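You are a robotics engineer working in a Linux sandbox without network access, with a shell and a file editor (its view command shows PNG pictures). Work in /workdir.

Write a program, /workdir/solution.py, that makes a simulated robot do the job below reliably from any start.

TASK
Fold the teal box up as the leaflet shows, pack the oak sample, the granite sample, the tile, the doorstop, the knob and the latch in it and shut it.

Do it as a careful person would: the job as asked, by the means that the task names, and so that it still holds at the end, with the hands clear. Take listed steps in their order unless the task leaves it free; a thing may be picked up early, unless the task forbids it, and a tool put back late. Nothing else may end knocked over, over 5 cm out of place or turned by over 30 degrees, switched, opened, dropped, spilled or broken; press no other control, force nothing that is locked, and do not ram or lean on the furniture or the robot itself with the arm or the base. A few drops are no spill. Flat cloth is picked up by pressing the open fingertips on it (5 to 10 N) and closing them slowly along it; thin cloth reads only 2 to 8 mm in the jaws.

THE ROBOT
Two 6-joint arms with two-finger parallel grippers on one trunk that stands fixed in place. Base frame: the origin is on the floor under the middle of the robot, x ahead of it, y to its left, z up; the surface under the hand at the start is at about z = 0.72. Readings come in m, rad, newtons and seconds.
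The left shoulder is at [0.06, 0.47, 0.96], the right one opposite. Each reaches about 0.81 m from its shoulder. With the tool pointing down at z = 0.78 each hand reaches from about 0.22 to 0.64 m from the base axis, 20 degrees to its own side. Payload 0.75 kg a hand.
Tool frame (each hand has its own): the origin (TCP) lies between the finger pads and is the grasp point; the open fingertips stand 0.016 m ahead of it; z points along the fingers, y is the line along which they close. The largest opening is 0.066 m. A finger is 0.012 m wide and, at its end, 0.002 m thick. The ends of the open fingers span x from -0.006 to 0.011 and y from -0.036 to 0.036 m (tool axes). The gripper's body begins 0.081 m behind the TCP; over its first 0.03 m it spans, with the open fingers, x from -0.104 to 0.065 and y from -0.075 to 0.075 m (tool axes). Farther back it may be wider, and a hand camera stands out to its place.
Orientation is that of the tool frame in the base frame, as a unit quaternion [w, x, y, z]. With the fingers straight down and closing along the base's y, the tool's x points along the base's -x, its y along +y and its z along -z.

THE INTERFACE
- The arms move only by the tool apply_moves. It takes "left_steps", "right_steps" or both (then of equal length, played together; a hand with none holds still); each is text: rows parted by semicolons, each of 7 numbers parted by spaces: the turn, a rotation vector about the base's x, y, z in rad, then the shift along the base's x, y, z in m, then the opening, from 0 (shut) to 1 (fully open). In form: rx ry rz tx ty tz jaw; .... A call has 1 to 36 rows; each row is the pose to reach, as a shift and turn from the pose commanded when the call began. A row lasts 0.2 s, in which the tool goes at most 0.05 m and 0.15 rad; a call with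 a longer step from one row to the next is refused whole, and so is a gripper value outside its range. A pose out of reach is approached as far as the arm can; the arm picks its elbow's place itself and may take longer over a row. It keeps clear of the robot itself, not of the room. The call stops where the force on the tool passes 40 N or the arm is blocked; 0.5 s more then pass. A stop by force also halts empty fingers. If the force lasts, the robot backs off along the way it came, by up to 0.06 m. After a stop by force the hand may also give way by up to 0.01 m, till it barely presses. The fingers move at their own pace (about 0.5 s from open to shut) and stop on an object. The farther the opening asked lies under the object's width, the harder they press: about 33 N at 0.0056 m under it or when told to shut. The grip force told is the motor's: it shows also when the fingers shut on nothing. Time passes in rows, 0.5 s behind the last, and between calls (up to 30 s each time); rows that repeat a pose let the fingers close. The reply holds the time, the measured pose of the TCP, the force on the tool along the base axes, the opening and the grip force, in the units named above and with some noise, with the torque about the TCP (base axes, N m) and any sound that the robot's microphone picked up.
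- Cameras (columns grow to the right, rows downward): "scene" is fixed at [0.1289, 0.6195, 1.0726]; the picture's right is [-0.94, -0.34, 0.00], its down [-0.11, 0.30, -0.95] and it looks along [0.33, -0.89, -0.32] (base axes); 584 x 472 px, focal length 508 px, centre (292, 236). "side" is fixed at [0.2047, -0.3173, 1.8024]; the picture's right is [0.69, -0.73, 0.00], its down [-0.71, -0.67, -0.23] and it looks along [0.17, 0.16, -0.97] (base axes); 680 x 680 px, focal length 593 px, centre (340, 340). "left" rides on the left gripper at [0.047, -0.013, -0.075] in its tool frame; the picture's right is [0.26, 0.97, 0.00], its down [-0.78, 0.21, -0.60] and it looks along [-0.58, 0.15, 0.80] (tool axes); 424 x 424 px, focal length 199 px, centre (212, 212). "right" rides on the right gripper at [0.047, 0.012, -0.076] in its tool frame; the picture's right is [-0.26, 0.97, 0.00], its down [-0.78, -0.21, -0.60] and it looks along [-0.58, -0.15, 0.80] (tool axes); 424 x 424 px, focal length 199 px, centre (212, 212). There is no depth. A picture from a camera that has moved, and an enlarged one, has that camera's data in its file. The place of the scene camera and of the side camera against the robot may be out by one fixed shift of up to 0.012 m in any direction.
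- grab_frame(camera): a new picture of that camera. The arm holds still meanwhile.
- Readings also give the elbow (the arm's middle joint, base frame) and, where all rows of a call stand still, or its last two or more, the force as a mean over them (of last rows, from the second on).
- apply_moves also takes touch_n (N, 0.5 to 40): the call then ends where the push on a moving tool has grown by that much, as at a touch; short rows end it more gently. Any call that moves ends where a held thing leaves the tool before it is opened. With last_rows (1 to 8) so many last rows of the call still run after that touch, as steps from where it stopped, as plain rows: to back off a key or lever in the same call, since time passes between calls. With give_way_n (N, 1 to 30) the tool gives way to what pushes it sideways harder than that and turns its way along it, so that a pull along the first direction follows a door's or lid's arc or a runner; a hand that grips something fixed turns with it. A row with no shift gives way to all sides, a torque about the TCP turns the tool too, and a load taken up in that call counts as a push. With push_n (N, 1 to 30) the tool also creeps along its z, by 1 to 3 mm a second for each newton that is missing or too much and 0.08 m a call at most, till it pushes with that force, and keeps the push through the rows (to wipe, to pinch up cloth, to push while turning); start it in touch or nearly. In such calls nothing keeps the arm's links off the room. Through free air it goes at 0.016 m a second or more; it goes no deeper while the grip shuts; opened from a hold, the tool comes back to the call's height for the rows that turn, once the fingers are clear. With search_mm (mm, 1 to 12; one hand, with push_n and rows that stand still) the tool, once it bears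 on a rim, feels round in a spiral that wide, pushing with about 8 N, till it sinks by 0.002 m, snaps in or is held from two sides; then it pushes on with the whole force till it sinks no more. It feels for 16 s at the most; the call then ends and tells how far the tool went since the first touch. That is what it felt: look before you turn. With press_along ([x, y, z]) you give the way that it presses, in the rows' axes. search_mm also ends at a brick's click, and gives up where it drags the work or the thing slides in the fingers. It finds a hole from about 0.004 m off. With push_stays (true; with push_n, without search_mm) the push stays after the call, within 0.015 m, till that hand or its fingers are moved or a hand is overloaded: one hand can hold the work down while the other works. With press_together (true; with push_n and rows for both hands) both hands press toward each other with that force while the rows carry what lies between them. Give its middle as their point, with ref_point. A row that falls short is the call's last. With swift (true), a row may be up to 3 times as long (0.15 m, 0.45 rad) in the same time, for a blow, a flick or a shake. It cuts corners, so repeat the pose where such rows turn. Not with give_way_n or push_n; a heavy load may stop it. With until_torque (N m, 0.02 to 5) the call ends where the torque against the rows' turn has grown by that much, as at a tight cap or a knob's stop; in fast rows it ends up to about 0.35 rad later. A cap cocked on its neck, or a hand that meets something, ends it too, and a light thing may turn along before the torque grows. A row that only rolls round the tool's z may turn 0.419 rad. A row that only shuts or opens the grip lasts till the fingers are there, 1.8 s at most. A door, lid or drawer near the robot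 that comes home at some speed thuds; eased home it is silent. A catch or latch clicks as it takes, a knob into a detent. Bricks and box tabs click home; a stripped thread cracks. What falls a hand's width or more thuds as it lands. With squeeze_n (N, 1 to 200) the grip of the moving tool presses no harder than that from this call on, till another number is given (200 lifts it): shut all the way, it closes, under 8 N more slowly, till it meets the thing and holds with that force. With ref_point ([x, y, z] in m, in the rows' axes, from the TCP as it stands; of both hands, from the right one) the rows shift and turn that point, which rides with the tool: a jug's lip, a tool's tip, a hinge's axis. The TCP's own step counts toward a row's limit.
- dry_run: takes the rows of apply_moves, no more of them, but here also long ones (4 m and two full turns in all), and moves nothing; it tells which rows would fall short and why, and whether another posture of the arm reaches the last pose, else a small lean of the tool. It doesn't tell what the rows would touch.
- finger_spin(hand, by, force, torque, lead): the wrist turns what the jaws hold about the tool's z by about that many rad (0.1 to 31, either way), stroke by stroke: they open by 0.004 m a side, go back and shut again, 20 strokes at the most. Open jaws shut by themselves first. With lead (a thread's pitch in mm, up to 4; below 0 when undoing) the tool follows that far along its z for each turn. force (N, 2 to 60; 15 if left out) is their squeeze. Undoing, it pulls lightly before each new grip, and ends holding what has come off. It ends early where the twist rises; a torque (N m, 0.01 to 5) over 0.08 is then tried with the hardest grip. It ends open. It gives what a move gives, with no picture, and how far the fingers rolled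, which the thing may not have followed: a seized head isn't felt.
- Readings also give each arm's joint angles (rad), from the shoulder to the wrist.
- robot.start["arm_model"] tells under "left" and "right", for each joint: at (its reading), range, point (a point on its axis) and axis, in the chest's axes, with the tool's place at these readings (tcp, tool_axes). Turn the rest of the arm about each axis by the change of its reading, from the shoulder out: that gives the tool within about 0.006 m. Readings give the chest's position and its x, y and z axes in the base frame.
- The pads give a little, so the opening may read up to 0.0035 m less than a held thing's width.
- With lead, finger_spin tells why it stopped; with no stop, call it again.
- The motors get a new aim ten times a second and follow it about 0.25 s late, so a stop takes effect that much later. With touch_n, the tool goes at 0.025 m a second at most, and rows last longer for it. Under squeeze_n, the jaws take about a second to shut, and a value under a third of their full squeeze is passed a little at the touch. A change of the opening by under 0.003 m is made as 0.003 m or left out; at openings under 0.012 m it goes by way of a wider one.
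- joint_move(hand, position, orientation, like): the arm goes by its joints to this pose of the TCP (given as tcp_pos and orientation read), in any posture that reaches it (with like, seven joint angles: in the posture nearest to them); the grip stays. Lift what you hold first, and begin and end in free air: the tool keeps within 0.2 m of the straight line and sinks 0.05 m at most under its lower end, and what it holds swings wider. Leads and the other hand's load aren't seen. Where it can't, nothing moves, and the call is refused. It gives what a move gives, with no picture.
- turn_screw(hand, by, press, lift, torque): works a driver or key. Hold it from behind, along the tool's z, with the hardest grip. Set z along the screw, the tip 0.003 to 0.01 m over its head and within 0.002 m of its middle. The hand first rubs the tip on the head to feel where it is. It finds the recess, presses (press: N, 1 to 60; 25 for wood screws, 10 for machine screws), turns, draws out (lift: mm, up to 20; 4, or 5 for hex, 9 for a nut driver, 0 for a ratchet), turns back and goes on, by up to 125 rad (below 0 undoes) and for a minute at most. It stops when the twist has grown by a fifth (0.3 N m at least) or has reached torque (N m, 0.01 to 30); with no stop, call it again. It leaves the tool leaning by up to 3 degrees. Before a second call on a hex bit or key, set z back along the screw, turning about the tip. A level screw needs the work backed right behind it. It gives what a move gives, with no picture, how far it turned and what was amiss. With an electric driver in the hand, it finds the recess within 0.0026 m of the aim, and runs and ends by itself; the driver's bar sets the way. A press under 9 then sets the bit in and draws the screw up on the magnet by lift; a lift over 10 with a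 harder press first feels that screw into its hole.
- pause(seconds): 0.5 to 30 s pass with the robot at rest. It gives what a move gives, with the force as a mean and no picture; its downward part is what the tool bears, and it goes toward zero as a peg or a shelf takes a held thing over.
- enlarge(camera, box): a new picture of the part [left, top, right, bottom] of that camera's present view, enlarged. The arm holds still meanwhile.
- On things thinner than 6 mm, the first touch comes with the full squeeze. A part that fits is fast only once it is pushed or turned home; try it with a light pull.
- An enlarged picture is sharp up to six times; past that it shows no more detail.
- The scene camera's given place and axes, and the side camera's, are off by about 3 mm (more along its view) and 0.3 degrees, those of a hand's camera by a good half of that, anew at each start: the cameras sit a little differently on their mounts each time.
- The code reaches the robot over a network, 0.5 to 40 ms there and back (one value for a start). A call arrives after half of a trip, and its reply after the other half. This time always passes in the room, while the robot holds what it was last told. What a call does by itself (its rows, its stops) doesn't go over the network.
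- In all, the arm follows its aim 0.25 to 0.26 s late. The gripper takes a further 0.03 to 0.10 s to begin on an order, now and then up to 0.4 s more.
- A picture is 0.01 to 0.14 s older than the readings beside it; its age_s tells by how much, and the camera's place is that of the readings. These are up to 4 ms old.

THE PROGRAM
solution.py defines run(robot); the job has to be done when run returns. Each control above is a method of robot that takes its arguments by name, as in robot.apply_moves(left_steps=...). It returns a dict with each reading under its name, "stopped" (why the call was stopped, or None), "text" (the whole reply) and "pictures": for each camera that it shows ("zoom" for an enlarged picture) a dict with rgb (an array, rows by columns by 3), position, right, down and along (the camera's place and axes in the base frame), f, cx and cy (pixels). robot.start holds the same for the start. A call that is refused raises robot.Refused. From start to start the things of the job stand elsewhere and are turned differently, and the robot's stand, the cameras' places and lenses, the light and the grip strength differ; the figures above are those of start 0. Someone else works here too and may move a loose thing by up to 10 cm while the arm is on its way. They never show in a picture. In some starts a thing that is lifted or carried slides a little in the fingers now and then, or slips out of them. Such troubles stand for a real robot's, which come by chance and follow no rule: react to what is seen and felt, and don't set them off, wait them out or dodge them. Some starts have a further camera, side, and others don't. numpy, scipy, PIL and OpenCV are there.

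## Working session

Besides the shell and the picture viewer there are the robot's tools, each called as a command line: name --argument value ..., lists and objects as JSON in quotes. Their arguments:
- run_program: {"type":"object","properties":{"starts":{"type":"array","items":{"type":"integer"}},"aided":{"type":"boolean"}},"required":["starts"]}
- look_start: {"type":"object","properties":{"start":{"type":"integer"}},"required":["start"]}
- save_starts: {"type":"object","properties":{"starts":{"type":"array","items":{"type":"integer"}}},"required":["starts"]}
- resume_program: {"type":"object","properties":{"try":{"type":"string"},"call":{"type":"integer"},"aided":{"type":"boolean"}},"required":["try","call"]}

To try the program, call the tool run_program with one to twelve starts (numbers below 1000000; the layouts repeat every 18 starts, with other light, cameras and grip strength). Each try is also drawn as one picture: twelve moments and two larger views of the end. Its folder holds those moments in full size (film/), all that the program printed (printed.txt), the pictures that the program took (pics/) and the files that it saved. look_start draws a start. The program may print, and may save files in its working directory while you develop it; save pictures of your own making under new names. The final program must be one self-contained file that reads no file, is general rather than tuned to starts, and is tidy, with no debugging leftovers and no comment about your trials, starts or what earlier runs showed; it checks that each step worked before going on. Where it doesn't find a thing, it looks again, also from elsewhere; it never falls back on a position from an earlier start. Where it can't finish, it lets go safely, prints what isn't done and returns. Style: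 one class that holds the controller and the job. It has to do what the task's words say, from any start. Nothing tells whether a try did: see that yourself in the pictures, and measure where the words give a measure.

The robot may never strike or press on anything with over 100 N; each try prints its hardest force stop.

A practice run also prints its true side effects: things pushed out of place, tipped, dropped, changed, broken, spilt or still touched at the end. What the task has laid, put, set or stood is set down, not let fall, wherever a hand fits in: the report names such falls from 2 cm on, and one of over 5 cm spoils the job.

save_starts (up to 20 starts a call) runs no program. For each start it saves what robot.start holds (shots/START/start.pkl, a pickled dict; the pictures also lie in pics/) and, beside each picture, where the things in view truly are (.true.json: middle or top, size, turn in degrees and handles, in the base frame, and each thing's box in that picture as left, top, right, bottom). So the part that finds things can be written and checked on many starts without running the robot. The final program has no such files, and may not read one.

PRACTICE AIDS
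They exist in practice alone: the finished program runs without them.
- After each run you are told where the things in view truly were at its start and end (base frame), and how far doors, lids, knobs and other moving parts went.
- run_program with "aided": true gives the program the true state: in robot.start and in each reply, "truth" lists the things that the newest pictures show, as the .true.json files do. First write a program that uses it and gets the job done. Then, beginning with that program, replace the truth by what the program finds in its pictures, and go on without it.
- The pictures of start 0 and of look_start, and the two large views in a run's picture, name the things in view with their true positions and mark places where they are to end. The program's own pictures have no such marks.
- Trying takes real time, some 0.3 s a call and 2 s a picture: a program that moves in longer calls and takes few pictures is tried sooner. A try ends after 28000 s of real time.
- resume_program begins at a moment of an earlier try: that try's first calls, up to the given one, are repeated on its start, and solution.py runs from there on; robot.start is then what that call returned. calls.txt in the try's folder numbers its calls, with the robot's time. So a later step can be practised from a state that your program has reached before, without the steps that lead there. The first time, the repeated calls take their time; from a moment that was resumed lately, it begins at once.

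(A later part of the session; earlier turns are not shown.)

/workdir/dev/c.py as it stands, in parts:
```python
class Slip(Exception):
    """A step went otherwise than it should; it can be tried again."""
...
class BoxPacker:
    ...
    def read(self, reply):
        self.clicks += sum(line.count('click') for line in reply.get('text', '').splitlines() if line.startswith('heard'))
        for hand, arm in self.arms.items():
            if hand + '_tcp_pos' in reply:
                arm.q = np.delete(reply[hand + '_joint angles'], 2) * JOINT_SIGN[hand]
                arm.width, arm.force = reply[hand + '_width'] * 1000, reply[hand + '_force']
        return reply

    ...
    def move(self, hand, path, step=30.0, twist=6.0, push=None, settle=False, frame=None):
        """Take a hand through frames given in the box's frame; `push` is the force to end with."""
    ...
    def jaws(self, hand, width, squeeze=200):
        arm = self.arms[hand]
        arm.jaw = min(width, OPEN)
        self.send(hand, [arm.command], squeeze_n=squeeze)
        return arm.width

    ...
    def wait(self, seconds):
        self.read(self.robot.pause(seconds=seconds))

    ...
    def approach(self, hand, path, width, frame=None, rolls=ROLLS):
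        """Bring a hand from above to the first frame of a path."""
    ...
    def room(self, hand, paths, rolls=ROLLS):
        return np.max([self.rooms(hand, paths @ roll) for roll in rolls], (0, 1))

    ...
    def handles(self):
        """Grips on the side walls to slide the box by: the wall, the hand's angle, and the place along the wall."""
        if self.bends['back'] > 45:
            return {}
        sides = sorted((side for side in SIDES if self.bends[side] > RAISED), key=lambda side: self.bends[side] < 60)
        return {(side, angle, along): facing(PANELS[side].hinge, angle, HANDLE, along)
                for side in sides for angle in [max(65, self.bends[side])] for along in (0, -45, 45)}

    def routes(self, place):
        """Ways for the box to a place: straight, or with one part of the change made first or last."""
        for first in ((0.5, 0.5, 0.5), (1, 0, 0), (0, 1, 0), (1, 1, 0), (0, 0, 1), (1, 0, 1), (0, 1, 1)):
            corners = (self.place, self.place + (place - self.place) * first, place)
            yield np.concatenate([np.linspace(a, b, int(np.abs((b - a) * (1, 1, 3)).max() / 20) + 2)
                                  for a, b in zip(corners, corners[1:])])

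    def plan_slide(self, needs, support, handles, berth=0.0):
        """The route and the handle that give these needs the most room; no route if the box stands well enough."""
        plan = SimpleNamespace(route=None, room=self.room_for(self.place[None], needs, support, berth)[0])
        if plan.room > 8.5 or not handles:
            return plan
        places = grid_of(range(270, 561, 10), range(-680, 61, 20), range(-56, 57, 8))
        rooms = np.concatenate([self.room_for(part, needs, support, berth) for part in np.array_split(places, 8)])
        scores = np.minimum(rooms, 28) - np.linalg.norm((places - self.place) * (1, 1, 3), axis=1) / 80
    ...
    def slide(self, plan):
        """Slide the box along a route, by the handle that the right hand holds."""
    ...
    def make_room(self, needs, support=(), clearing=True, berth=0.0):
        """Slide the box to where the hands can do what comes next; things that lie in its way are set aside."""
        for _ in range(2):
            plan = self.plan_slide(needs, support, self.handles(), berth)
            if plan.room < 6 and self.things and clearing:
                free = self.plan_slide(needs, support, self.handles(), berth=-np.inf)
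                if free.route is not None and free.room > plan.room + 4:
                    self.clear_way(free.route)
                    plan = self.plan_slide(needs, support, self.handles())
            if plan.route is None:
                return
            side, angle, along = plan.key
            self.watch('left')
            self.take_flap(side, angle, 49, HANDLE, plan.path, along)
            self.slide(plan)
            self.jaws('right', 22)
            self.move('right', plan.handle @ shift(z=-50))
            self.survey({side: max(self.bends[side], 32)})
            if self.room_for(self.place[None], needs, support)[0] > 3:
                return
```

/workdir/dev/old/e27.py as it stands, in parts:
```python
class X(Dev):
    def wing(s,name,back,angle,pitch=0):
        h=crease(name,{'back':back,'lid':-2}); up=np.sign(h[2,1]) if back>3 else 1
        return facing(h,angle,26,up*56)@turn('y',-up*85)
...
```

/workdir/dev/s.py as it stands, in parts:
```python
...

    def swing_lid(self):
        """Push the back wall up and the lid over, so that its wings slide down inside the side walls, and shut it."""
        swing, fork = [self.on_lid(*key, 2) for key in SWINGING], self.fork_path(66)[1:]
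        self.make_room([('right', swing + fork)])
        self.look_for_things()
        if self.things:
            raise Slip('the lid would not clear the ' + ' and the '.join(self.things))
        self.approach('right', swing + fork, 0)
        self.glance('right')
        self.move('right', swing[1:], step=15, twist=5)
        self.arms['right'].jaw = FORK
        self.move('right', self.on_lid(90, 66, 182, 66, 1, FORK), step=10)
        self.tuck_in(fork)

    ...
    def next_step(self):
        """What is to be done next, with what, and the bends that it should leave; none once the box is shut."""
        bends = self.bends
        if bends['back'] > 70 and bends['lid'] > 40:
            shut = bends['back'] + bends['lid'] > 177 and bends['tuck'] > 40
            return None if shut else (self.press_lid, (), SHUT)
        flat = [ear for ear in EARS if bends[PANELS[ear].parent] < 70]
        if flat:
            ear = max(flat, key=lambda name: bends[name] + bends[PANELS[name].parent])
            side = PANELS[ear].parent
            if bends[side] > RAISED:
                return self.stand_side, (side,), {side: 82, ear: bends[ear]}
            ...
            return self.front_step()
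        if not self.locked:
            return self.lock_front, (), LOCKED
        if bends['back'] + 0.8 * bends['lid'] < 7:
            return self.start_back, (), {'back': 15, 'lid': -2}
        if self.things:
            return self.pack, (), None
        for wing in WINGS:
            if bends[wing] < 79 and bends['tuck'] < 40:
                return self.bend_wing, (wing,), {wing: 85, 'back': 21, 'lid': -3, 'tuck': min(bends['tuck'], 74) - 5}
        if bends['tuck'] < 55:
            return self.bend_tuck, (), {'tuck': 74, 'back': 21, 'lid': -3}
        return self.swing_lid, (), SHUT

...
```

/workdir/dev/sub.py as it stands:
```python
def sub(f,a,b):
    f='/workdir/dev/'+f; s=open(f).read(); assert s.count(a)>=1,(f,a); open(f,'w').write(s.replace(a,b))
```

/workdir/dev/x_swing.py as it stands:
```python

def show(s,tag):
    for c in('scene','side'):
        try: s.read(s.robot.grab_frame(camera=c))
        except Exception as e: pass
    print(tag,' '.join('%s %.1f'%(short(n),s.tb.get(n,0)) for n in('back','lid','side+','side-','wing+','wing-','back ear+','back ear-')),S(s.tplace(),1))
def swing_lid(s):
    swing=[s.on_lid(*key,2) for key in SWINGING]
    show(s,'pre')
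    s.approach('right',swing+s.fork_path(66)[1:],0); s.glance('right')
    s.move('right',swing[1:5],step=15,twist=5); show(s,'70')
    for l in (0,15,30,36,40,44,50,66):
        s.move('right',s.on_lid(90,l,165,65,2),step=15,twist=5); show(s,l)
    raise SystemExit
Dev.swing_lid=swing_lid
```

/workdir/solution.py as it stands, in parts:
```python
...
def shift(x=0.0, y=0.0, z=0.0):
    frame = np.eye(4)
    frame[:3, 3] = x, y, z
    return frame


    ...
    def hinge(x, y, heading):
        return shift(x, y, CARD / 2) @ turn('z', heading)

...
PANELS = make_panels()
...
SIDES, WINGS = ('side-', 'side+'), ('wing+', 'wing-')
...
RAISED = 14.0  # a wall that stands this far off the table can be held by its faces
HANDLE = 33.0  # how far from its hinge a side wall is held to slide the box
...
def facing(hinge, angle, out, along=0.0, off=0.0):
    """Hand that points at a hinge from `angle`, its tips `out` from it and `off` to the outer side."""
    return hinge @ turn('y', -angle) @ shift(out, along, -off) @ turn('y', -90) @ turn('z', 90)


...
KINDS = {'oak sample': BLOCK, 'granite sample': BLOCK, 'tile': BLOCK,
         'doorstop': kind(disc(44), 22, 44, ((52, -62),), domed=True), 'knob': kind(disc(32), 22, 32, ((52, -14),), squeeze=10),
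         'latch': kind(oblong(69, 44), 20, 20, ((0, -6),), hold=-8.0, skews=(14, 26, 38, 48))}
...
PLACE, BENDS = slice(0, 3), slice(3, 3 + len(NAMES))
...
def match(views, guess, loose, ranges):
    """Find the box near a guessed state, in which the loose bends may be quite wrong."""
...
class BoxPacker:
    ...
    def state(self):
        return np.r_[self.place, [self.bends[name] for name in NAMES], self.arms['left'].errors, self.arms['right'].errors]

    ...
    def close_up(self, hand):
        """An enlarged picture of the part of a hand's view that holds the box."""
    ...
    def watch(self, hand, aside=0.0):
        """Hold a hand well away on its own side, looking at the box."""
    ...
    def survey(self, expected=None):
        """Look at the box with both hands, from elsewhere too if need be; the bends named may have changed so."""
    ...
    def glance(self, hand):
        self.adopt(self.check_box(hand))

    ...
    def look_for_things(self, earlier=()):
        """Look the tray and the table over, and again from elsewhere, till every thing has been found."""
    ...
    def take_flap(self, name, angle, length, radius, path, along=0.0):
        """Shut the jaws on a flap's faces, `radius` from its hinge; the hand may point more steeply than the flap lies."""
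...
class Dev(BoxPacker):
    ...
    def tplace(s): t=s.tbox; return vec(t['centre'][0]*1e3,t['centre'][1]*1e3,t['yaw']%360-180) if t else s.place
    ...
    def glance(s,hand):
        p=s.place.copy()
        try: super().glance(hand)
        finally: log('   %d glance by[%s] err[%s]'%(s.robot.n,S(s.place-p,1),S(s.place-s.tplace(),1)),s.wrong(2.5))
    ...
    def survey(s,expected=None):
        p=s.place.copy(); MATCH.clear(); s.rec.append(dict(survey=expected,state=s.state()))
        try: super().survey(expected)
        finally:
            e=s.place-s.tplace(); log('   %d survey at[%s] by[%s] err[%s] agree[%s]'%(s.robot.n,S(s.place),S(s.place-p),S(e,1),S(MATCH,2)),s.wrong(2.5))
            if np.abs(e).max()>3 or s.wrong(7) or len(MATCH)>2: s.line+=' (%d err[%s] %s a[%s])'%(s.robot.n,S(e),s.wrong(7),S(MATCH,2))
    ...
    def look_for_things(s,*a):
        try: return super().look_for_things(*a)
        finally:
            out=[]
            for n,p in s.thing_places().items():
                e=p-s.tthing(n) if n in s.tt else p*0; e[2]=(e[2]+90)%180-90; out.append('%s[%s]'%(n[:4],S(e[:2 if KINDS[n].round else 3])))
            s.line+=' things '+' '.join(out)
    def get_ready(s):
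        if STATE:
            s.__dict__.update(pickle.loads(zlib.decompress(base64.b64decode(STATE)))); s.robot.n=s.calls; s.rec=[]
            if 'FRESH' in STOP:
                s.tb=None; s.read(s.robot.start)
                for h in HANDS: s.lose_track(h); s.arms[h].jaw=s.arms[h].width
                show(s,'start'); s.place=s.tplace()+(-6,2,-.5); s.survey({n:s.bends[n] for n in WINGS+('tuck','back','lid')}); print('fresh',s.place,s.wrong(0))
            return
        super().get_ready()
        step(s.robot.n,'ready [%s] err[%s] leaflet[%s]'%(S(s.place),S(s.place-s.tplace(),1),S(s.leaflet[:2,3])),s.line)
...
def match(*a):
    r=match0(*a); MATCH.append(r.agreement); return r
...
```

resume_program --try "066_start43" --call 701 --aided true

```text
start 43: the program ran to its end; ended at 1398 s after 40 calls; force stops 0; side effects: sb box lid is still touched; picture: runs/071_start43/film.png
truly, at the start (base frame, m): teal box middle [0.371, -0.232, 0.721], turned -157.0 degrees; oak sample middle [0.396, 0.09, 0.729], turned 101.0 degrees; teal box inside top [0.372, -0.233, 0.723], turned -157.0 degrees; granite sample middle [0.505, 0.188, 0.729], turned -92.0 degrees; tile middle [0.527, 0.022, 0.729], turned -156.0 degrees; doorstop middle [0.277, 0.03, 0.731], turned -13.0 degrees; knob middle [0.6, -0.05, 0.731], turned -174.0 degrees; latch middle [0.285, 0.139, 0.73], turned -127.0 degrees; teal box front wall middle [0.322, -0.115, 0.721], turned to -0.0 degrees (shut 90.0, open 0.0); teal box right side middle [0.26, -0.279, 0.721], turned to 0.0 degrees (shut 90.0, open 0.0); teal box left side middle [0.483, -0.184, 0.721], turned to 0.0 degrees (shut 90.0, open 0.0); teal box wall top middle [0.311, -0.09, 0.721], turned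 to -0.0 degrees (shut 90.0, open 0.0); teal box back wall middle [0.421, -0.348, 0.721], turned to -0.0 degrees (shut 90.0, open 0.0); teal box right front ear middle [0.21, -0.162, 0.721], turned to -0.0 degrees (shut 90.0, open 0.0); teal box inner wall middle [0.3, -0.065, 0.721], turned to 0.0 degrees (shut 90.0, open 0.0); teal box left front ear middle [0.432, -0.067, 0.721], turned to -0.0 degrees (shut 90.0, open 0.0)
truly, at the end (base frame, m): teal box middle [0.336, -0.031, 0.721], turned -168.0 degrees; oak sample middle [0.276, -0.004, 0.732], turned -77.0 degrees; teal box inside top [0.336, -0.033, 0.723], turned -168.0 degrees; granite sample middle [0.374, 0.022, 0.732], turned -77.0 degrees; tile middle [0.299, -0.101, 0.732], turned -76.0 degrees; doorstop middle [0.398, -0.084, 0.734], turned 91.0 degrees; knob middle [0.392, -0.038, 0.734], turned -113.0 degrees; latch middle [0.331, -0.041, 0.733], turned -78.0 degrees; teal box lid middle [0.344, -0.066, 0.842], turned to 41.3 degrees (shut 90.0, open 0.0); teal box lid flap middle [0.326, 0.014, 0.905], turned to 73.9 degrees (shut 90.0, open 0.0); teal box right lid wing middle [0.25, -0.07, 0.832], turned to 88.7 degrees (shut 90.0, open 0.0); teal box left lid wing middle [0.433, -0.03, 0.832], turned to 81.2 degrees (shut 90.0, open 0.0); teal box wall top middle [0.315, 0.065, 0.771], turned to 80.7 degrees (shut 90.0, open 0.0); teal box back wall middle [0.358, -0.13, 0.746], turned to 90.8 degrees (shut 90.0, open 0.0); teal box right side middle [0.241, -0.052, 0.746], turned to 88.7 degrees (shut 90.0, open 0.0); teal box left side middle [0.43, -0.01, 0.746], turned to 89.7 degrees (shut 90.0, open 0.0)
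truly, parts that move: teal box front wall turns from 90 (shut) to 0 (open) degrees: -0 at the start, -0 to 89.5 on the way, 89.5 at the end; teal box right side turns from 90 (shut) to 0 (open) degrees: 0 at the start, 0 to 88.7 on the way, 88.7 at the end; teal box left side turns from 90 (shut) to 0 (open) degrees: 0 at the start, 0 to 91.6 on the way, 89.7 at the end; teal box wall top turns from 90 (shut) to 0 (open) degrees: -0 at the start, -0 to 80.7 on the way, 80.7 at the end; teal box back wall turns from 90 (shut) to 0 (open) degrees: -0 at the start, -0 to 90.8 on the way, 90.8 at the end; teal box right front ear turns from 90 (shut) to 0 (open) degrees: -0 at the start, -0 to -0 on the way, -0 at the end; teal box inner wall turns from 90 (shut) to 0 (open) degrees: 0 at the start, 0 to 98.4 on the way, 98.4 at the end; teal box left front ear turns from 90 (shut) to 0 (open) degrees: -0 at the start, -0 to -0 on the way, -0 at the end
0 start back 24.2 lid 0.0 s+ 91.4 s- 88.7 w+ 87.1 w- 0.0 be+ 89.3 be- 89.8 331.0 -81.0 15.0
0 fresh [320.8 -81.3  14.6] rim 81/81 s+ 91/91 be+ 93/89 be- 93/90 s- 88/89 inner 98/98 front 90/90 back 25/24 w+ 86/87 w- 87/89 lid -2/-1
712 pre back 24.2 lid -1.3 s+ 91.4 s- 88.7 w+ 87.1 w- 88.7 be+ 89.3 be- 89.8 331.0 -81.0 15.0
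712 70 back 64.4 lid 7.5 s+ 91.4 s- 88.7 w+ 87.1 w- 88.7 be+ 89.3 be- 89.8 331.0 -81.0 15.0
712 0 back 81.8 lid 9.0 s+ 91.4 s- 88.7 w+ 87.1 w- 88.7 be+ 89.3 be- 89.8 331.0 -81.0 15.0
712 15 back 90.5 lid 12.0 s+ 91.4 s- 88.7 w+ 87.1 w- 88.7 be+ 90.0 be- 90.1 331.0 -81.0 15.0
712 30 back 90.5 lid 27.2 s+ 91.4 s- 88.7 w+ 87.1 w- 88.7 be+ 90.0 be- 90.1 331.0 -81.0 15.0
712 36 back 90.5 lid 33.0 s+ 91.3 s- 88.7 w+ 87.1 w- 88.7 be+ 90.0 be- 90.1 331.0 -81.0 15.0
712 40 back 90.5 lid 37.4 s+ 91.3 s- 88.7 w+ 87.1 w- 88.7 be+ 90.0 be- 90.1 331.0 -81.0 15.0
712 44 back 90.5 lid 40.7 s+ 91.3 s- 88.7 w+ 87.0 w- 88.7 be+ 90.0 be- 90.1 331.0 -80.0 15.0
712 50 back 90.6 lid 41.0 s+ 91.3 s- 88.7 w+ 86.4 w- 88.7 be+ 90.0 be- 90.1 333.0 -67.0 14.0
712 66 back 90.8 lid 41.3 s+ 89.8 s- 88.7 w+ 81.3 w- 88.7 be+ 90.0 be- 90.1 336.0 -31.0 12.0
712 END calls 744 t 0 cpu 6 {'oak ': '-53 39 12', 'gran': '48 44 12', 'tile': '-51 -61 12', 'door': '50 -65 14', 'knob': '53 -18 14', 'latc': '-7 -9 13'} front 90 back 91 lid 41 tuck 74 w+ 81 w- 89
```

```bash
cd /workdir/dev; cat v.py | sed -n '1,192p'
```

```text
# ---------------------------------------------------------------- seeing the box
NAMES = list(PANELS)
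MAP_CORNER, MAP_SCALE = vec(-150, -390), 2


def make_maps():
    """A picture of each panel in the flat blank."""
    maps = np.zeros((len(PANELS), 600 * MAP_SCALE, 300 * MAP_SCALE), np.uint8)
    for picture, panel in zip(maps, PANELS.values()):
        cv2.fillPoly(picture, [np.round((panel.outline - MAP_CORNER) * MAP_SCALE).astype(np.int32)], 1)
    return maps > 0


MAPS = make_maps()


def on_panel(index, points):
    cells = np.clip((points - MAP_CORNER) * MAP_SCALE + 0.5, 0, vec(*MAPS.shape[:0:-1]) - 1).astype(int)
    return MAPS[index, cells[..., 1], cells[..., 0]]


def make_edges(step=5.0):
    """Points round every panel: their panel, the way out of it, and whether the card is cut there or creased."""
    rows = []
    for index, (name, panel) in enumerate(PANELS.items()):
        joined = [i for i, other in enumerate(NAMES) if other == panel.parent or PANELS[other].parent == name]
        for a, b in zip(panel.outline, np.roll(panel.outline, -1, 0)):
            length = np.linalg.norm(b - a)
            out, count = vec(b[1] - a[1], a[0] - b[0]) / length, round(length / step)
            for share in (np.arange(count) + 0.5) / max(count, 1):
                point = a + share * (b - a)
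                rows.append((index, (*point, CARD / 2), (*out, 0), not on_panel(joined, point + 1.2 * out).any()))
    return SimpleNamespace(**dict(zip(('panel', 'point', 'out', 'cut'), map(np.array, zip(*rows)))))


def carries(name, other):
    return other is not None and (name == other or carries(name, PANELS[other].parent))


EDGES = make_edges()
CARRIES = np.array([[carries(name, other) for name in NAMES] for other in NAMES])


def make_view(picture, hand, q):
    """A hand camera's picture, with where it shows teal card (1), wood (-1) or something else (0)."""
    image = cv2.GaussianBlur(picture['rgb'].astype(np.float32), (0, 0), 0.6)
    red, green, blue = cv2.split(image)
    teal = (green - red) / (green + red + 20)
    wood = ((red - blue) / (red + blue + 20) > 0.13) & (red > 55)
    camera = np.eye(4)
    camera[:3] = np.c_[picture['right'], picture['down'], picture['along'], np.multiply(picture['position'], 1000)]
    return SimpleNamespace(hand=hand, q=q, image=image, teal=teal, tint=green - red,
                           shows=((teal > 0.11) & (green > 35)).astype(np.float32) - wood,
                           mount=inverse(forward(hand, q)) @ camera, camera=camera,
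                           f=picture['f'], centre=vec(picture['cx'], picture['cy']) - 0.5)


def set_camera(view, errors):
    """Place a view's camera by its arm's errors: six joint offsets, then the mount's shift and turn."""
    view.camera = forward(view.hand, view.q + errors[:6]) @ view.mount @ shift(*errors[6:9]) @ spin(errors[9:])


def project(view, points):
    local = apply(inverse(view.camera), points)
    return view.centre + view.f * local[..., :2] / np.maximum(local[..., 2:], 1)


def sight(view, pixels):
    """Directions in which pixels look."""
    return np.insert((pixels - view.centre) / view.f, 2, 1, axis=-1) @ view.camera[:3, :3].T


def on_level(view, pixels, height=0.0):
    """Where pixels look at a level this high over the table."""
    rays = sight(view, pixels)
    return view.camera[:3, 3] + rays * (TABLE + height - view.camera[2, 3]) / np.minimum(rays[..., 2:], -1e-3)


def pick(image, pixels):
    """Values of an image at rows of pixels; zero outside it."""
    pixels = np.clip(pixels, -9, 9999).astype(np.float32)
    return cv2.remap(image, pixels[..., 0], pixels[..., 1], cv2.INTER_LINEAR)


def panel_frames(place, bends):
    return on_table(place) @ np.array(list(folded(bends).values()))


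def pierce(frames, eye, rays):
    """For each panel, how many ray lengths from the eye it is met."""
    start, rays = apply(inverse(frames), eye)[:, None], rays @ frames[:, :3, :3]
    reach = (CARD / 2 - start[..., 2]) / (rays[..., 2] + 1e-9)
    met = on_panel(np.arange(len(frames))[:, None], start[..., :2] + reach[..., None] * rays[..., :2])
    return np.where(met & (reach > 0), reach, np.inf)


def teal_edges(view, frames, inside=True):
    """Where teal should end in a view: at the box's outline and, with `inside`, at the cut edges before it."""
    eye, turns = view.camera[:3, 3], frames[EDGES.panel, :3, :3]
    points = np.einsum('nij,nj->ni', turns, EDGES.point) + frames[EDGES.panel, :3, 3]
    out, up = np.einsum('nij,nj->ni', turns, EDGES.out), turns[..., 2]
    toward = (eye - points) / np.linalg.norm(eye - points, axis=1, keepdims=True)
    facing_us = (up * toward).sum(1)
    points = points + CARD / 2 * np.sign(facing_us)[:, None] * up
    pixels = project(view, points)
    along = project(view, points + np.cross(up, out)) - pixels
    scale = np.linalg.norm(along, axis=1) + 1e-9
    normals = along[:, ::-1] * (1, -1) / scale[:, None]
    normals *= np.sign(((project(view, points + out) - pixels) * normals).sum(1))[:, None]
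    hiding = pierce(frames, eye, points - eye)
    hiding[EDGES.panel, np.arange(len(points))] = np.inf
    seen = (hiding.min(0) > 0.98) & (np.abs(facing_us) > 0.08) \
        & np.all((pixels > 3) & (pixels < vec(*view.teal.shape[::-1]) - 4), axis=1)
    outline = np.isinf(pierce(frames, eye, sight(view, pixels + (2 + 2 * scale[:, None]) * normals)).min(0))
    lined = EDGES.cut & (CARD * scale * (out * toward).sum(1) > 0.6)
    keep = seen & (outline | inside & lined)
    return SimpleNamespace(panel=EDGES.panel[keep], points=points[keep], pixels=pixels[keep], normals=normals[keep],
                           outline=outline[keep], scale=scale[keep])


def edge_offsets(view, edges, reach):
    """How many pixels outward from each expected edge the teal does end, and where that could be told."""
    steps = np.arange(-reach - 2.5, reach + 2.6, 0.5)
    lines = edges.pixels[:, None] + steps[:, None] * edges.normals[:, None]
    tint, teal, shows = (pick(image, lines) for image in (view.tint, view.teal, view.shows))
    fall = (teal[:, 2:-8] - teal[:, 7:-3]) * (shows[:, 2:-8] > 0.5)
    fall *= np.where(edges.outline[:, None], shows[:, 10:] < -0.5, np.abs(shows[:, 10:]) + (reach < 9) > 0.5)
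    best = (np.minimum(fall, 0.3) * (1 + 0.2 * fall) * np.exp(-0.5 * (steps[5:-5] / reach) ** 2)).argmax(1)
    rows = np.arange(len(best))
    weights = np.maximum(-np.diff(tint[rows[:, None], best[:, None] + np.arange(11)]), 0) ** 2 + 1e-9
    return steps[best] + (weights * np.arange(0.25, 5, 0.5)).sum(1) / weights.sum(1), fall[rows, best] > 0.08


def screws(axes, points):
    return np.c_[axes, np.cross(points, axes)]


def joint_screws(hand, q):
    return screws(joint_rates(hand, q)[:, 3:], chain(hand, q)[:6, :3, 3])


def slopes(view, points, normals):
    """How fast the pictures of points move along these normals under a screw motion."""
    x, y, z = apply(inverse(view.camera), points).T
    rates = np.c_[normals, -(normals[:, 0] * x + normals[:, 1] * y) / z] * (view.f / z)[:, None] @ view.camera[:3, :3].T
    return np.c_[np.cross(points, rates), rates]


# What is fitted: the box's place, its bends, and the errors of both arms.
PLACE, BENDS = slice(0, 3), slice(3, 3 + len(NAMES))
ERRORS = {hand: slice(BENDS.stop + 12 * i, BENDS.stop + 12 * i + 12) for i, hand in enumerate(HANDS)}


def state_frames(state):
    return panel_frames(state[PLACE], dict(zip(NAMES, state[BENDS])))


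def fit(views, start, prior, spread, reaches):
    """Fit the state to the teal edges in the views; also gives how many edge points agree with it."""
    state = start.copy()
    for reach in reaches:
        frames = state_frames(state)
        hinges = frames @ np.array([panel.hinge for panel in PANELS.values()])
        moves = np.r_[np.eye(6)[3:5], np.radians(screws(np.r_[[(0, 0, 1)], -hinges[:, :3, 1]],
                                                        np.r_[frames[:1, :3, 3], hinges[:, :3, 3]]))]
        rows, offsets = [np.zeros((0, len(state)))], [np.zeros(0)]
        for view in views:
            errors = ERRORS[view.hand]
            set_camera(view, state[errors])
            edges = teal_edges(view, frames, inside=reach < 9)
            if len(edges.points) == 0:
                continue
            offset, told = edge_offsets(view, edges, reach)
            rates, axes = slopes(view, edges.points, edges.normals), view.camera[:3, :3].T
            row = np.zeros((len(offset), len(state)))
            row[:, :BENDS.stop] = rates @ moves.T
            row[:, BENDS] *= CARRIES[edges.panel]
            row[:, errors] = -rates @ np.r_[joint_screws(view.hand, view.q + state[errors][:6]),
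                                            np.c_[np.zeros((3, 3)), axes], screws(axes, view.camera[:3, 3])].T
            rows.append(row[told])
            offsets.append(offset[told])
        rows, offsets = np.concatenate(rows) * spread, np.concatenate(offsets)
        drift, step = (state - prior) / spread, np.zeros(len(state))
        for _ in range(5):
            weights = 1 / (1 + ((offsets - rows @ step) / (0.3 * reach)) ** 2) / (1 + 0.3 * reach) ** 2
            step = np.linalg.solve(rows.T * weights @ rows + np.eye(len(state)), rows.T @ (weights * offsets) - drift)
        state += step * spread
    for view in views:
        set_camera(view, state[ERRORS[view.hand]])
    return state, offsets - rows @ step
```

```bash
cd /workdir/dev && cat w.py
```

```text
TABLE_GRID = grid_of(range(-450, 451, 15), range(-750, 451, 15), [0])


def search_place(views, bends, around, ranges, steps):
    """The place, on a grid round a guess, at which the box covers the most teal and the least wood."""
    places = around + grid_of(*(np.arange(-r, r + 1, s) for r, s in zip(ranges, steps)))
    scores = -np.linalg.norm((places - around) / ranges, axis=1)
    for view in views:
        eye = apply(inverse(on_table(around)), view.camera[:3, 3])
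        reach = pierce(np.array(list(folded(bends).values())), eye, TABLE_GRID - eye).min(0)
        met = np.isfinite(reach)
        points = eye + reach[met, None] * (TABLE_GRID[met] - eye)
        merit = cv2.GaussianBlur(view.shows, (0, 0), 2)
        for part in np.array_split(np.arange(len(places)), len(places) // 500 + 1):
            scores[part] += pick(merit, project(view, apply(on_table(places[part]), points))).sum(1)
    return places[scores.argmax()]


def spreads(place, bends, arms):
    """Expected errors of a state; `arms` gives those of the joints and of the cameras' mounts."""
    return np.maximum(np.r_[place, np.broadcast_to(bends, len(NAMES)), arms, arms], 1e-6)


UNKNOWN_ARM = np.r_[[0.02] * 6, 2.0, 2.0, 3.5, [0.003] * 3]
KNOWN_ARM = np.r_[[0.0015] * 3, [0.003] * 3, [0.0] * 6]
# Fingertips' x, sideways distance and height, and how the hand leans ahead and inward.
CALIBRATION_SPOTS = ((340, 220, 330, 0, 0), (440, 100, 220, -0.5, 0.5), (300, 30, 200, 0.6, 0), (450, 330, 200, 0, -0.6),
                     (290, 380, 200, 0.6, 0.3), (400, 150, 130, 0, 0.7), (330, 0, 150, -0.3, -0.6), (470, 200, 260, -0.8, 0))
FINGER_CORNERS = np.array([(6.5, -33.0, 0.0), (6.5, 33.0, 0.0)])


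def usual_grey(views):
    """What stays dark in all of a hand's pictures is its own fingers."""
    return np.percentile([view.image.sum(2) for view in views], 70, axis=0).astype(np.float32)


def finger_mask(grey):
    dark = cv2.morphologyEx((grey < 0.5 * np.median(grey[:100])).astype(np.uint8), cv2.MORPH_OPEN, np.ones((3, 3)))
    dark[:130] = 0
    return cv2.dilate(dark, np.ones((3, 3))) > 0


def mount_shift(view, grey):
    """How far a hand camera sits from where it is said to, told by the corners of the open fingertips."""
    corners = apply(inverse(view.mount), FINGER_CORNERS)
    rows, offsets = [], []
    window = grid_of(np.arange(-18, 18, 0.25), np.arange(-18, 18, 0.25))
    for corner, inward in zip(corners, (1, -1)):
        pixels = view.centre + view.f * corner[:2] / corner[2] + window
        levels = pick(grey, pixels[None])[0]
        dark = levels < np.percentile(levels, [3, 70]).mean()
        found = pixels[dark][(pixels[dark] @ vec(inward * 0.7 - 0.25 * np.sign(view.mount[1, 3]), -1)).argmax()]
        across = np.c_[np.eye(2), -(found - view.centre) / view.f]
        rows.append(across)
        offsets.append(across @ corner)
    found, misfit = np.linalg.lstsq(np.concatenate(rows), np.concatenate(offsets))[:2]
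    return found, np.sqrt(misfit[0])


def agreement(views, frames, slack=3):
    """Of the outline's points that can be judged, the share with teal inside and wood outside; and their number."""
    sides = [np.zeros((0, 2))]
    for view in views:
        edges = teal_edges(view, frames, inside=False)
        if len(edges.points):
            reaches = np.maximum(2 * edges.scale, slack)[:, None] * (-1, 1)
            sides.append(pick(view.shows, edges.pixels[:, None] + reaches[..., None] * edges.normals[:, None]))
    sides = np.concatenate(sides)
    judged = sides[np.all(np.abs(sides) > 0.6, axis=1)]
    return ((judged[:, 0] > judged[:, 1] + 1).sum() + 1) / (len(judged) + 1), len(judged)


def merit(views, frames):
    """How well panels at these frames explain the views, by the teal that they cover and by their edges."""
    total = 0.0
    for view in views:
        total += PROBE_STEP ** 2 * view.probed @ np.isfinite(pierce(frames, view.camera[:3, 3], view.probes).min(0))
        edges = teal_edges(view, frames)
        if len(edges.points):
            lines = edges.pixels[:, None] + np.arange(-2, 5)[:, None] * edges.normals[:, None]
            teal, shows = pick(view.teal, lines), pick(view.shows, lines)
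            fall = np.clip((teal[:, :2].max(1) - teal[:, 2:5].min(1)) / 0.14, 0, 1) * (teal[:, 0] > 0.1)
            total += 30 * (edges.scale * (np.abs(shows[:, 6]) > 0.6)) @ (fall - 0.4)
    return total


PROBE_STEP = 4


def probe(view, place):
    """Choose the pixels by which `merit` judges a view."""
    pixels = grid_of(*(range(2, size, PROBE_STEP) for size in view.teal.shape[::-1]))
    shows = pick(view.shows, pixels[None])[0]
    x, y, _ = apply(inverse(on_table(place)), on_level(view, pixels)).T
    keep = (np.abs(shows) > 0.5) & (np.abs(x) < 300) & (y > -620) & (y < 330)
    view.probes, view.probed = sight(view, pixels[keep]), shows[keep]


def scan(views, state, name):
    """Set one bend to the angle that explains the views best."""
    index = BENDS.start + NAMES.index(name)
    angles = np.r_[state[index], np.arange(0, 105, 4.0)]
    trials = np.tile(state, (len(angles), 1))
    trials[:, index] = angles
    scores = [merit(views, state_frames(trial)) for trial in trials] - 0.5 * np.abs(angles - state[index])
    return trials[scores.argmax()]


def match(views, guess, loose, ranges):
    """Find the box near a guessed state, in which the loose bends may be quite wrong."""
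    for view in views:
        set_camera(view, guess[ERRORS[view.hand]])
    state, bends = guess.copy(), np.array([20.0 if name in loose else 1.5 for name in NAMES])
    spread = spreads((30, 30, 10), bends * (np.arange(len(NAMES)) > 0), KNOWN_ARM)
    spread[ERRORS[views[0].hand]] /= 3
    state[PLACE] = search_place(views, dict(zip(NAMES, guess[BENDS])), guess[PLACE], ranges, np.divide(ranges, 6))
    prior = state.copy()
    state = fit(views, state, prior, spread, (14, 10, 6, 4))[0]
    for view in views:
        probe(view, state[PLACE])
    for name in NAMES:
        if name in loose:
            state = scan(views, state, name)
    prior[BENDS] = np.where(bends > 5, state[BENDS], prior[BENDS])
    state = fit(views, state, prior, spread, (5, 3, 2, 2))[0]
    return SimpleNamespace(state=state, merit=merit(views, state_frames(state)),
                           agreement=agreement(views, state_frames(state))[0])
```

```bash
cd /workdir/dev && python3 - <<'E'
from sub import sub
sub('c.py','''        """Grips on the side walls to slide the box by: the wall, the hand's angle, and the place along the wall."""
        if self.bends['back'] > 45:
            return {}
        sides = sorted((side for side in SIDES if self.bends[side] > RAISED), key=lambda side: self.bends[side] < 60)
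        return {(side, angle, along): facing(PANELS[side].hinge, angle, HANDLE, along)
                for side in sides for angle in [max(65, self.bends[side])] for along in (0, -45, 45)}
''','''        """Grips on the side walls to slide the box by: the wall, the hand's angle, and the place along the wall.

        The hand leans outward, so that it leaves a wall at the outer end of its play, clear of the lid's wings."""
        raised = self.bends['back'] + self.bends['lid']
        sides = sorted((side for side in SIDES if self.bends[side] > RAISED), key=lambda side: self.bends[side] < 60)
        keys = [(side, np.clip(self.bends[side], 65, 82), ahead * PANELS[side].hinge[1, 1])
                for side in sides for ahead in ((0, -45, 45) if raised < 40 else (45,) if raised < 100 else ())]
        return {key: facing(PANELS[key[0]].hinge, key[1], HANDLE, key[2]) for key in keys}

    @contextlib.contextmanager
    def holding_side(self, key, onward):
        """The right hand has a side wall by one of its handles meanwhile."""
        side, angle, along = key
        handle = self.handles()[key]
        self.watch('left')
        self.take_flap(side, angle, 49, HANDLE, onward, along)
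        yield
        self.jaws('right', 22)
        self.move('right', handle @ shift(z=-50))
        self.survey({side: max(self.bends[side], 32)})
''')
sub('c.py','''            side, angle, along = plan.key
            self.watch('left')
            self.take_flap(side, angle, 49, HANDLE, plan.path, along)
            self.slide(plan)
            self.jaws('right', 22)
            self.move('right', plan.handle @ shift(z=-50))
            self.survey({side: max(self.bends[side], 32)})
''','''            with self.holding_side(plan.key, plan.path):
                self.slide(plan)
''')
sub('s.py','''        self.make_room([('right', swing + fork)])
        self.look_for_things()
''','''        for side in SIDES if self.attempt else ():
            self.spread_side(side)
        self.make_room([('right', swing + fork)])
        self.look_for_things()
''')
sub('s.py','''        self.approach('right', swing + fork, 0)
        self.glance('right')
        self.move('right', swing[1:], step=15, twist=5)
''','''        self.watch('left')
        self.approach('right', swing + fork, 0)
        self.glance('right')
        self.move('right', swing[1:], step=15, twist=5)
        self.bends.update(back=90, lid=66)
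        place = match([self.close_up('left')], self.state(), ('lid',), (90, 90, 18)).state[PLACE]
        if np.linalg.norm((place - self.place)[:2]) > 20:
            self.place = place
            self.bends.update(back=45, lid=25)
            raise Slip('the lid has caught and pushed the box away')
''')
sub('s.py','''    def swing_lid(self):''','''    def spread_side(self, side):
        """Lean a side wall outward, to make way for a wing."""
        rooms = {key: self.room('right', self.box @ [handle @ shift(z=-50), handle])
                 for key, handle in self.handles().items() if key[0] == side}
        if rooms and max(rooms.values()) > 0:
            with self.holding_side(max(rooms, key=rooms.get), ()):
                self.wait(1)

    def swing_lid(self):''')
sub('s.py',"if bends['back'] > 70 and bends['lid'] > 40:","if bends['back'] > 70 and bends['lid'] > 52:")
sub('s.py',"if bends[wing] < 79 and bends['tuck'] < 40:","if bends[wing] < 85 - 2 * self.tries['bend wing', (wing,), len(KINDS)] and bends['tuck'] < 40:")
E
./mk dev FRESH 070 704; python3 - <<'E'
s=open('/workdir/solution.py').read()
s=s.replace("s.survey({n:s.bends[n] for n in WINGS","s.read(s.robot.grab_frame(camera='scene')); s.place=s.tplace()+(-6,2,-.5); s.survey({n:s.bends[n] for n in WINGS")
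s=s.replace("        self.make_room([('right', swing + fork)])\n","        if self.attempt: self.make_room([('right', swing + fork)])\n")
open('/workdir/solution.py','w').write(s)
E
```

```text
(no output)
```

resume_program --try "066_start43" --call 701 --aided true

```text
start 43: the program ran to its end; ended at 1470 s after 49 calls; force stops 0; side effects: none; picture: runs/072_start43/film.png
truly, at the start (base frame, m): teal box middle [0.371, -0.232, 0.721], turned -157.0 degrees; oak sample middle [0.396, 0.09, 0.729], turned 101.0 degrees; teal box inside top [0.372, -0.233, 0.723], turned -157.0 degrees; granite sample middle [0.505, 0.188, 0.729], turned -92.0 degrees; tile middle [0.527, 0.022, 0.729], turned -156.0 degrees; doorstop middle [0.277, 0.03, 0.731], turned -13.0 degrees; knob middle [0.6, -0.05, 0.731], turned -174.0 degrees; latch middle [0.285, 0.139, 0.73], turned -127.0 degrees; teal box front wall middle [0.322, -0.115, 0.721], turned to -0.0 degrees (shut 90.0, open 0.0); teal box right side middle [0.26, -0.279, 0.721], turned to 0.0 degrees (shut 90.0, open 0.0); teal box left side middle [0.483, -0.184, 0.721], turned to 0.0 degrees (shut 90.0, open 0.0); teal box wall top middle [0.311, -0.09, 0.721], turned to -0.0 degrees (shut 90.0, open 0.0); teal box back wall middle [0.421, -0.348, 0.721], turned to -0.0 degrees (shut 90.0, open 0.0); teal box right front ear middle [0.21, -0.162, 0.721], turned to -0.0 degrees (shut 90.0, open 0.0); teal box inner wall middle [0.3, -0.065, 0.721], turned to 0.0 degrees (shut 90.0, open 0.0); teal box left front ear middle [0.432, -0.067, 0.721], turned to -0.0 degrees (shut 90.0, open 0.0)
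truly, at the end (base frame, m): teal box middle [0.331, -0.081, 0.721], turned -165.0 degrees; oak sample middle [0.269, -0.056, 0.732], turned -75.0 degrees; teal box inside top [0.331, -0.083, 0.723], turned -165.0 degrees; granite sample middle [0.366, -0.025, 0.732], turned -75.0 degrees; tile middle [0.297, -0.151, 0.732], turned -73.0 degrees; knob middle [0.387, -0.083, 0.734], turned -110.0 degrees; latch middle [0.326, -0.09, 0.733], turned -75.0 degrees; teal box right back ear middle [0.29, -0.193, 0.746], turned to 91.6 degrees (shut 90.0, open 0.0); teal box back wall middle [0.358, -0.179, 0.746], turned to 89.7 degrees (shut 90.0, open 0.0); teal box lid middle [0.332, -0.086, 0.768], turned to 91.6 degrees (shut 90.0, open 0.0); teal box right lid wing middle [0.242, -0.108, 0.749], turned to 88.7 degrees (shut 90.0, open 0.0); teal box right side middle [0.238, -0.107, 0.746], turned to 89.4 degrees (shut 90.0, open 0.0)
truly, parts that move: teal box front wall turns from 90 (shut) to 0 (open) degrees: -0 at the start, -0 to 89.5 on the way, 89.5 at the end; teal box right side turns from 90 (shut) to 0 (open) degrees: 0 at the start, 0 to 89.4 on the way, 89.4 at the end; teal box left side turns from 90 (shut) to 0 (open) degrees: 0 at the start, 0 to 91.4 on the way, 89.4 at the end; teal box wall top turns from 90 (shut) to 0 (open) degrees: -0 at the start, -0 to 80.7 on the way, 80.7 at the end; teal box back wall turns from 90 (shut) to 0 (open) degrees: -0 at the start, -0 to 89.7 on the way, 89.7 at the end; teal box right front ear turns from 90 (shut) to 0 (open) degrees: -0 at the start, -0 to -0 on the way, -0 at the end; teal box inner wall turns from 90 (shut) to 0 (open) degrees: 0 at the start, 0 to 98.4 on the way, 98.4 at the end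; teal box left front ear turns from 90 (shut) to 0 (open) degrees: -0 at the start, -0 to -0 on the way, -0 at the end
0 fresh [319.7 -81.9  14.5] rim 81/81 s+ 91/91 be+ 94/89 be- 92/90 s- 89/89 inner 98/98 front 91/90 back 25/24 w+ 87/87 w- 88/89 lid -3/-1
711 The box is folded, packed and shut.
711 END calls 753 t 1470 cpu 14 {'oak ': '-53 40 12', 'gran': '48 45 12', 'tile': '-51 -59 12', 'door': '50 -63 14', 'knob': '54 -16 14', 'latc': '-7 -7 13'} front 90 back 90 lid 92 tuck 89 w+ 88 w- 89
```

```bash
cd /workdir/dev && ./fl 072 "swing_lid" "zzz" 190 | grep -v glance | tail -52
```

```text
== 711 swing_lid 
717 r move w25.8 e[0 0 1] F[-5 -2 2] box[7 -2 1 0] rim 81 s+ 91 be+ 89 be- 90 s- 89 inner 98 front 90 back 24 w+ 87 w- 89 gran(48 45) knob(54 -16) oak (-53 41) latc(-8 -7) door(49 -63) t
718 r jaws 0 w2.8 e[0 0 1] F[-7 -4 1] box[3 -1 0 0] s+ 89
719 r move w2.8 e[-1 0 2] F[-9 -5 3] box[8 -1 1 0] 
720 r wait w2.8 e[-1 0 2] F[-9 -4 3] box[8 -1 1 0] 
721 r jaws 22 w21.8 e[1 -3 1] F[-5 -4 1] box[8 -1 1 0] 
722 r move w21.8 e[1 -3 1] F[0 1 -3] box[8 -1 1 0] 
726 survey at[325 -77 15] by[2 3 1] err[-6.0 2.5 -0.4] agree[0.99 0.99] be+ 93/89
737 r move w0.0 e[-1 0 2] F[-5 -5 1] box[5 -4 0 0] lid 64 tuck 74
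739 r move w45.4 e[0 -2 1] F[-5 -4 1] box[5 -4 0 0] 
740 r move w45.4 e[-1 0 1] F[-6 -8 -1] box[5 -4 0 0] lid 65
741 r move w45.4 e[0 -1 2] F[6 7 -0] box[5 -5 0 0] lid 84 tuck 91
742 r move w45.4 e[3 -4 1] F[5 6 -0] box[5 -5 0 0] lid 87
743 r move w45.4 e[3 -1 4] F[-3 -4 3] box[5 -5 0 0] lid 88
744 r move w45.1 e[2 0 -1] F[0 -1 4] box[5 -5 0 0] 
745 r move w45.4 e[-1 -5 -6] F[-4 -6 2] box[5 -5 0 0] lid 91 tuck 89
746 r wait w45.4 e[-2 -3 -7] F[-2 -3 2] box[5 -5 0 0] 
747 r move w45.4 e[1 -3 -1] F[0 0 -3] box[5 -5 0 0] 
751 survey at[324 -81 15] by[-1 -3 0] err[-7.0 -0.2 -0.1] agree[0.97 0.97] back 86/90 w+ 83/88 w- 104/89 tuck 56/89
711 swing_lid  w2.8 (726 err[-6 3 -0]  a[0.99 0.99]) things tile[-5 2 1] knob[-4 -0] door[-6 0] oak [-6 2 -1] latc[-5 1 -1] gran[-3 3 0] (751 err[-7 0 -0] w- 104/89 tuck 56/89 a[0.97 0.97]) 
The box is folded, packed and shut.
END calls 753 t 1470 cpu 14 {'oak ': '-53 40 12', 'gran': '48 45 12', 'tile': '-51 -59 12', 'door': '50 -63 14', 'knob': '54 -16 14', 'latc': '-7 -7 13'} front 90 back 90 lid 92 tuck 89 w+ 8
```

```bash
cd /workdir/dev && python3 - <<'E'
s=open('/workdir/solution.py').read()
s=s.replace("s.tb=None; s.read(s.robot.start)","s.tb=None; s.tries.clear(); s.read(s.robot.start)")
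open('/workdir/solution.py','w').write(s)
E
```

```text
(no output)
```

resume_program --try "066_start43" --call 701 --aided true

```text
start 43: the program ran to its end; ended at 1561 s after 92 calls; force stops 0; side effects: none; picture: runs/073_start43/film.png
truly, at the start (base frame, m): teal box middle [0.371, -0.232, 0.721], turned -157.0 degrees; oak sample middle [0.396, 0.09, 0.729], turned 101.0 degrees; teal box inside top [0.372, -0.233, 0.723], turned -157.0 degrees; granite sample middle [0.505, 0.188, 0.729], turned -92.0 degrees; tile middle [0.527, 0.022, 0.729], turned -156.0 degrees; doorstop middle [0.277, 0.03, 0.731], turned -13.0 degrees; knob middle [0.6, -0.05, 0.731], turned -174.0 degrees; latch middle [0.285, 0.139, 0.73], turned -127.0 degrees; teal box front wall middle [0.322, -0.115, 0.721], turned to -0.0 degrees (shut 90.0, open 0.0); teal box right side middle [0.26, -0.279, 0.721], turned to 0.0 degrees (shut 90.0, open 0.0); teal box left side middle [0.483, -0.184, 0.721], turned to 0.0 degrees (shut 90.0, open 0.0); teal box wall top middle [0.311, -0.09, 0.721], turned to -0.0 degrees (shut 90.0, open 0.0); teal box back wall middle [0.421, -0.348, 0.721], turned to -0.0 degrees (shut 90.0, open 0.0); teal box right front ear middle [0.21, -0.162, 0.721], turned to -0.0 degrees (shut 90.0, open 0.0); teal box inner wall middle [0.3, -0.065, 0.721], turned to 0.0 degrees (shut 90.0, open 0.0); teal box left front ear middle [0.432, -0.067, 0.721], turned to -0.0 degrees (shut 90.0, open 0.0)
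truly, at the end (base frame, m): teal box middle [0.336, -0.03, 0.721], turned -168.0 degrees; oak sample middle [0.275, -0.002, 0.732], turned -78.0 degrees; teal box inside top [0.336, -0.032, 0.723], turned -168.0 degrees; granite sample middle [0.373, 0.024, 0.732], turned -78.0 degrees; tile middle [0.298, -0.099, 0.732], turned -77.0 degrees; doorstop middle [0.397, -0.082, 0.734], turned 91.0 degrees; knob middle [0.391, -0.036, 0.734], turned -113.0 degrees; latch middle [0.33, -0.039, 0.733], turned -78.0 degrees; teal box lid flap middle [0.392, -0.289, 0.905], turned to 73.8 degrees (shut 90.0, open 0.0); teal box right lid wing middle [0.287, -0.243, 0.833], turned to 88.7 degrees (shut 90.0, open 0.0); teal box lid middle [0.38, -0.235, 0.818], turned to 14.8 degrees (shut 90.0, open 0.0); teal box left lid wing middle [0.472, -0.203, 0.833], turned to 77.5 degrees (shut 90.0, open 0.0); teal box right back ear middle [0.288, -0.138, 0.747], turned to 95.3 degrees (shut 90.0, open 0.0); teal box back wall middle [0.362, -0.15, 0.735], turned to 31.9 degrees (shut 90.0, open 0.0); teal box left back ear middle [0.424, -0.109, 0.747], turned to 95.1 degrees (shut 90.0, open 0.0); teal box wall top middle [0.315, 0.066, 0.771], turned to 80.7 degrees (shut 90.0, open 0.0)
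truly, parts that move: teal box front wall turns from 90 (shut) to 0 (open) degrees: -0 at the start, -0 to 89.5 on the way, 89.5 at the end; teal box right side turns from 90 (shut) to 0 (open) degrees: 0 at the start, 0 to 88.7 on the way, 88.7 at the end; teal box left side turns from 90 (shut) to 0 (open) degrees: 0 at the start, 0 to 91.4 on the way, 89.5 at the end; teal box wall top turns from 90 (shut) to 0 (open) degrees: -0 at the start, -0 to 80.7 on the way, 80.7 at the end; teal box back wall turns from 90 (shut) to 0 (open) degrees: -0 at the start, -0 to 90.9 on the way, 31.9 at the end; teal box right front ear turns from 90 (shut) to 0 (open) degrees: -0 at the start, -0 to -0 on the way, -0 at the end; teal box inner wall turns from 90 (shut) to 0 (open) degrees: 0 at the start, 0 to 98.4 on the way, 98.4 at the end; teal box left front ear turns from 90 (shut) to 0 (open) degrees: -0 at the start, -0 to -0 on the way, -0 at the end
0 fresh [320.7 -80.7  14.7] rim 81/81 s+ 91/91 be+ 93/89 be- 93/90 s- 88/89 inner 98/98 front 90/90 back 24/24 w+ 86/87 w- 87/89 lid -2/-1
711 swing lid did not work: the lid has caught and pushed the box away
731 swing lid did not work: there is no room for the right hand
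740 swing lid did not work: there is no room for the right hand
749 swing lid did not work: there is no room for the right hand
758 swing lid did not work: there is no room for the right hand
767 swing lid did not work: there is no room for the right hand
776 swing lid did not work: there is no room for the right hand
785 swing lid did not work: there is no room for the right hand
785 Not done (swing lid keeps failing): the box is not shut; not packed: nothing.
785 END calls 796 t 1561 cpu 77 {'oak ': '-54 40 12', 'gran': '47 45 12', 'tile': '-52 -60 12', 'door': '49 -64 14', 'knob': '53 -17 14', 'latc': '-8 -8 13'} front 90 back 32 lid 15 tuck 74 w+ 78 w- 89
```

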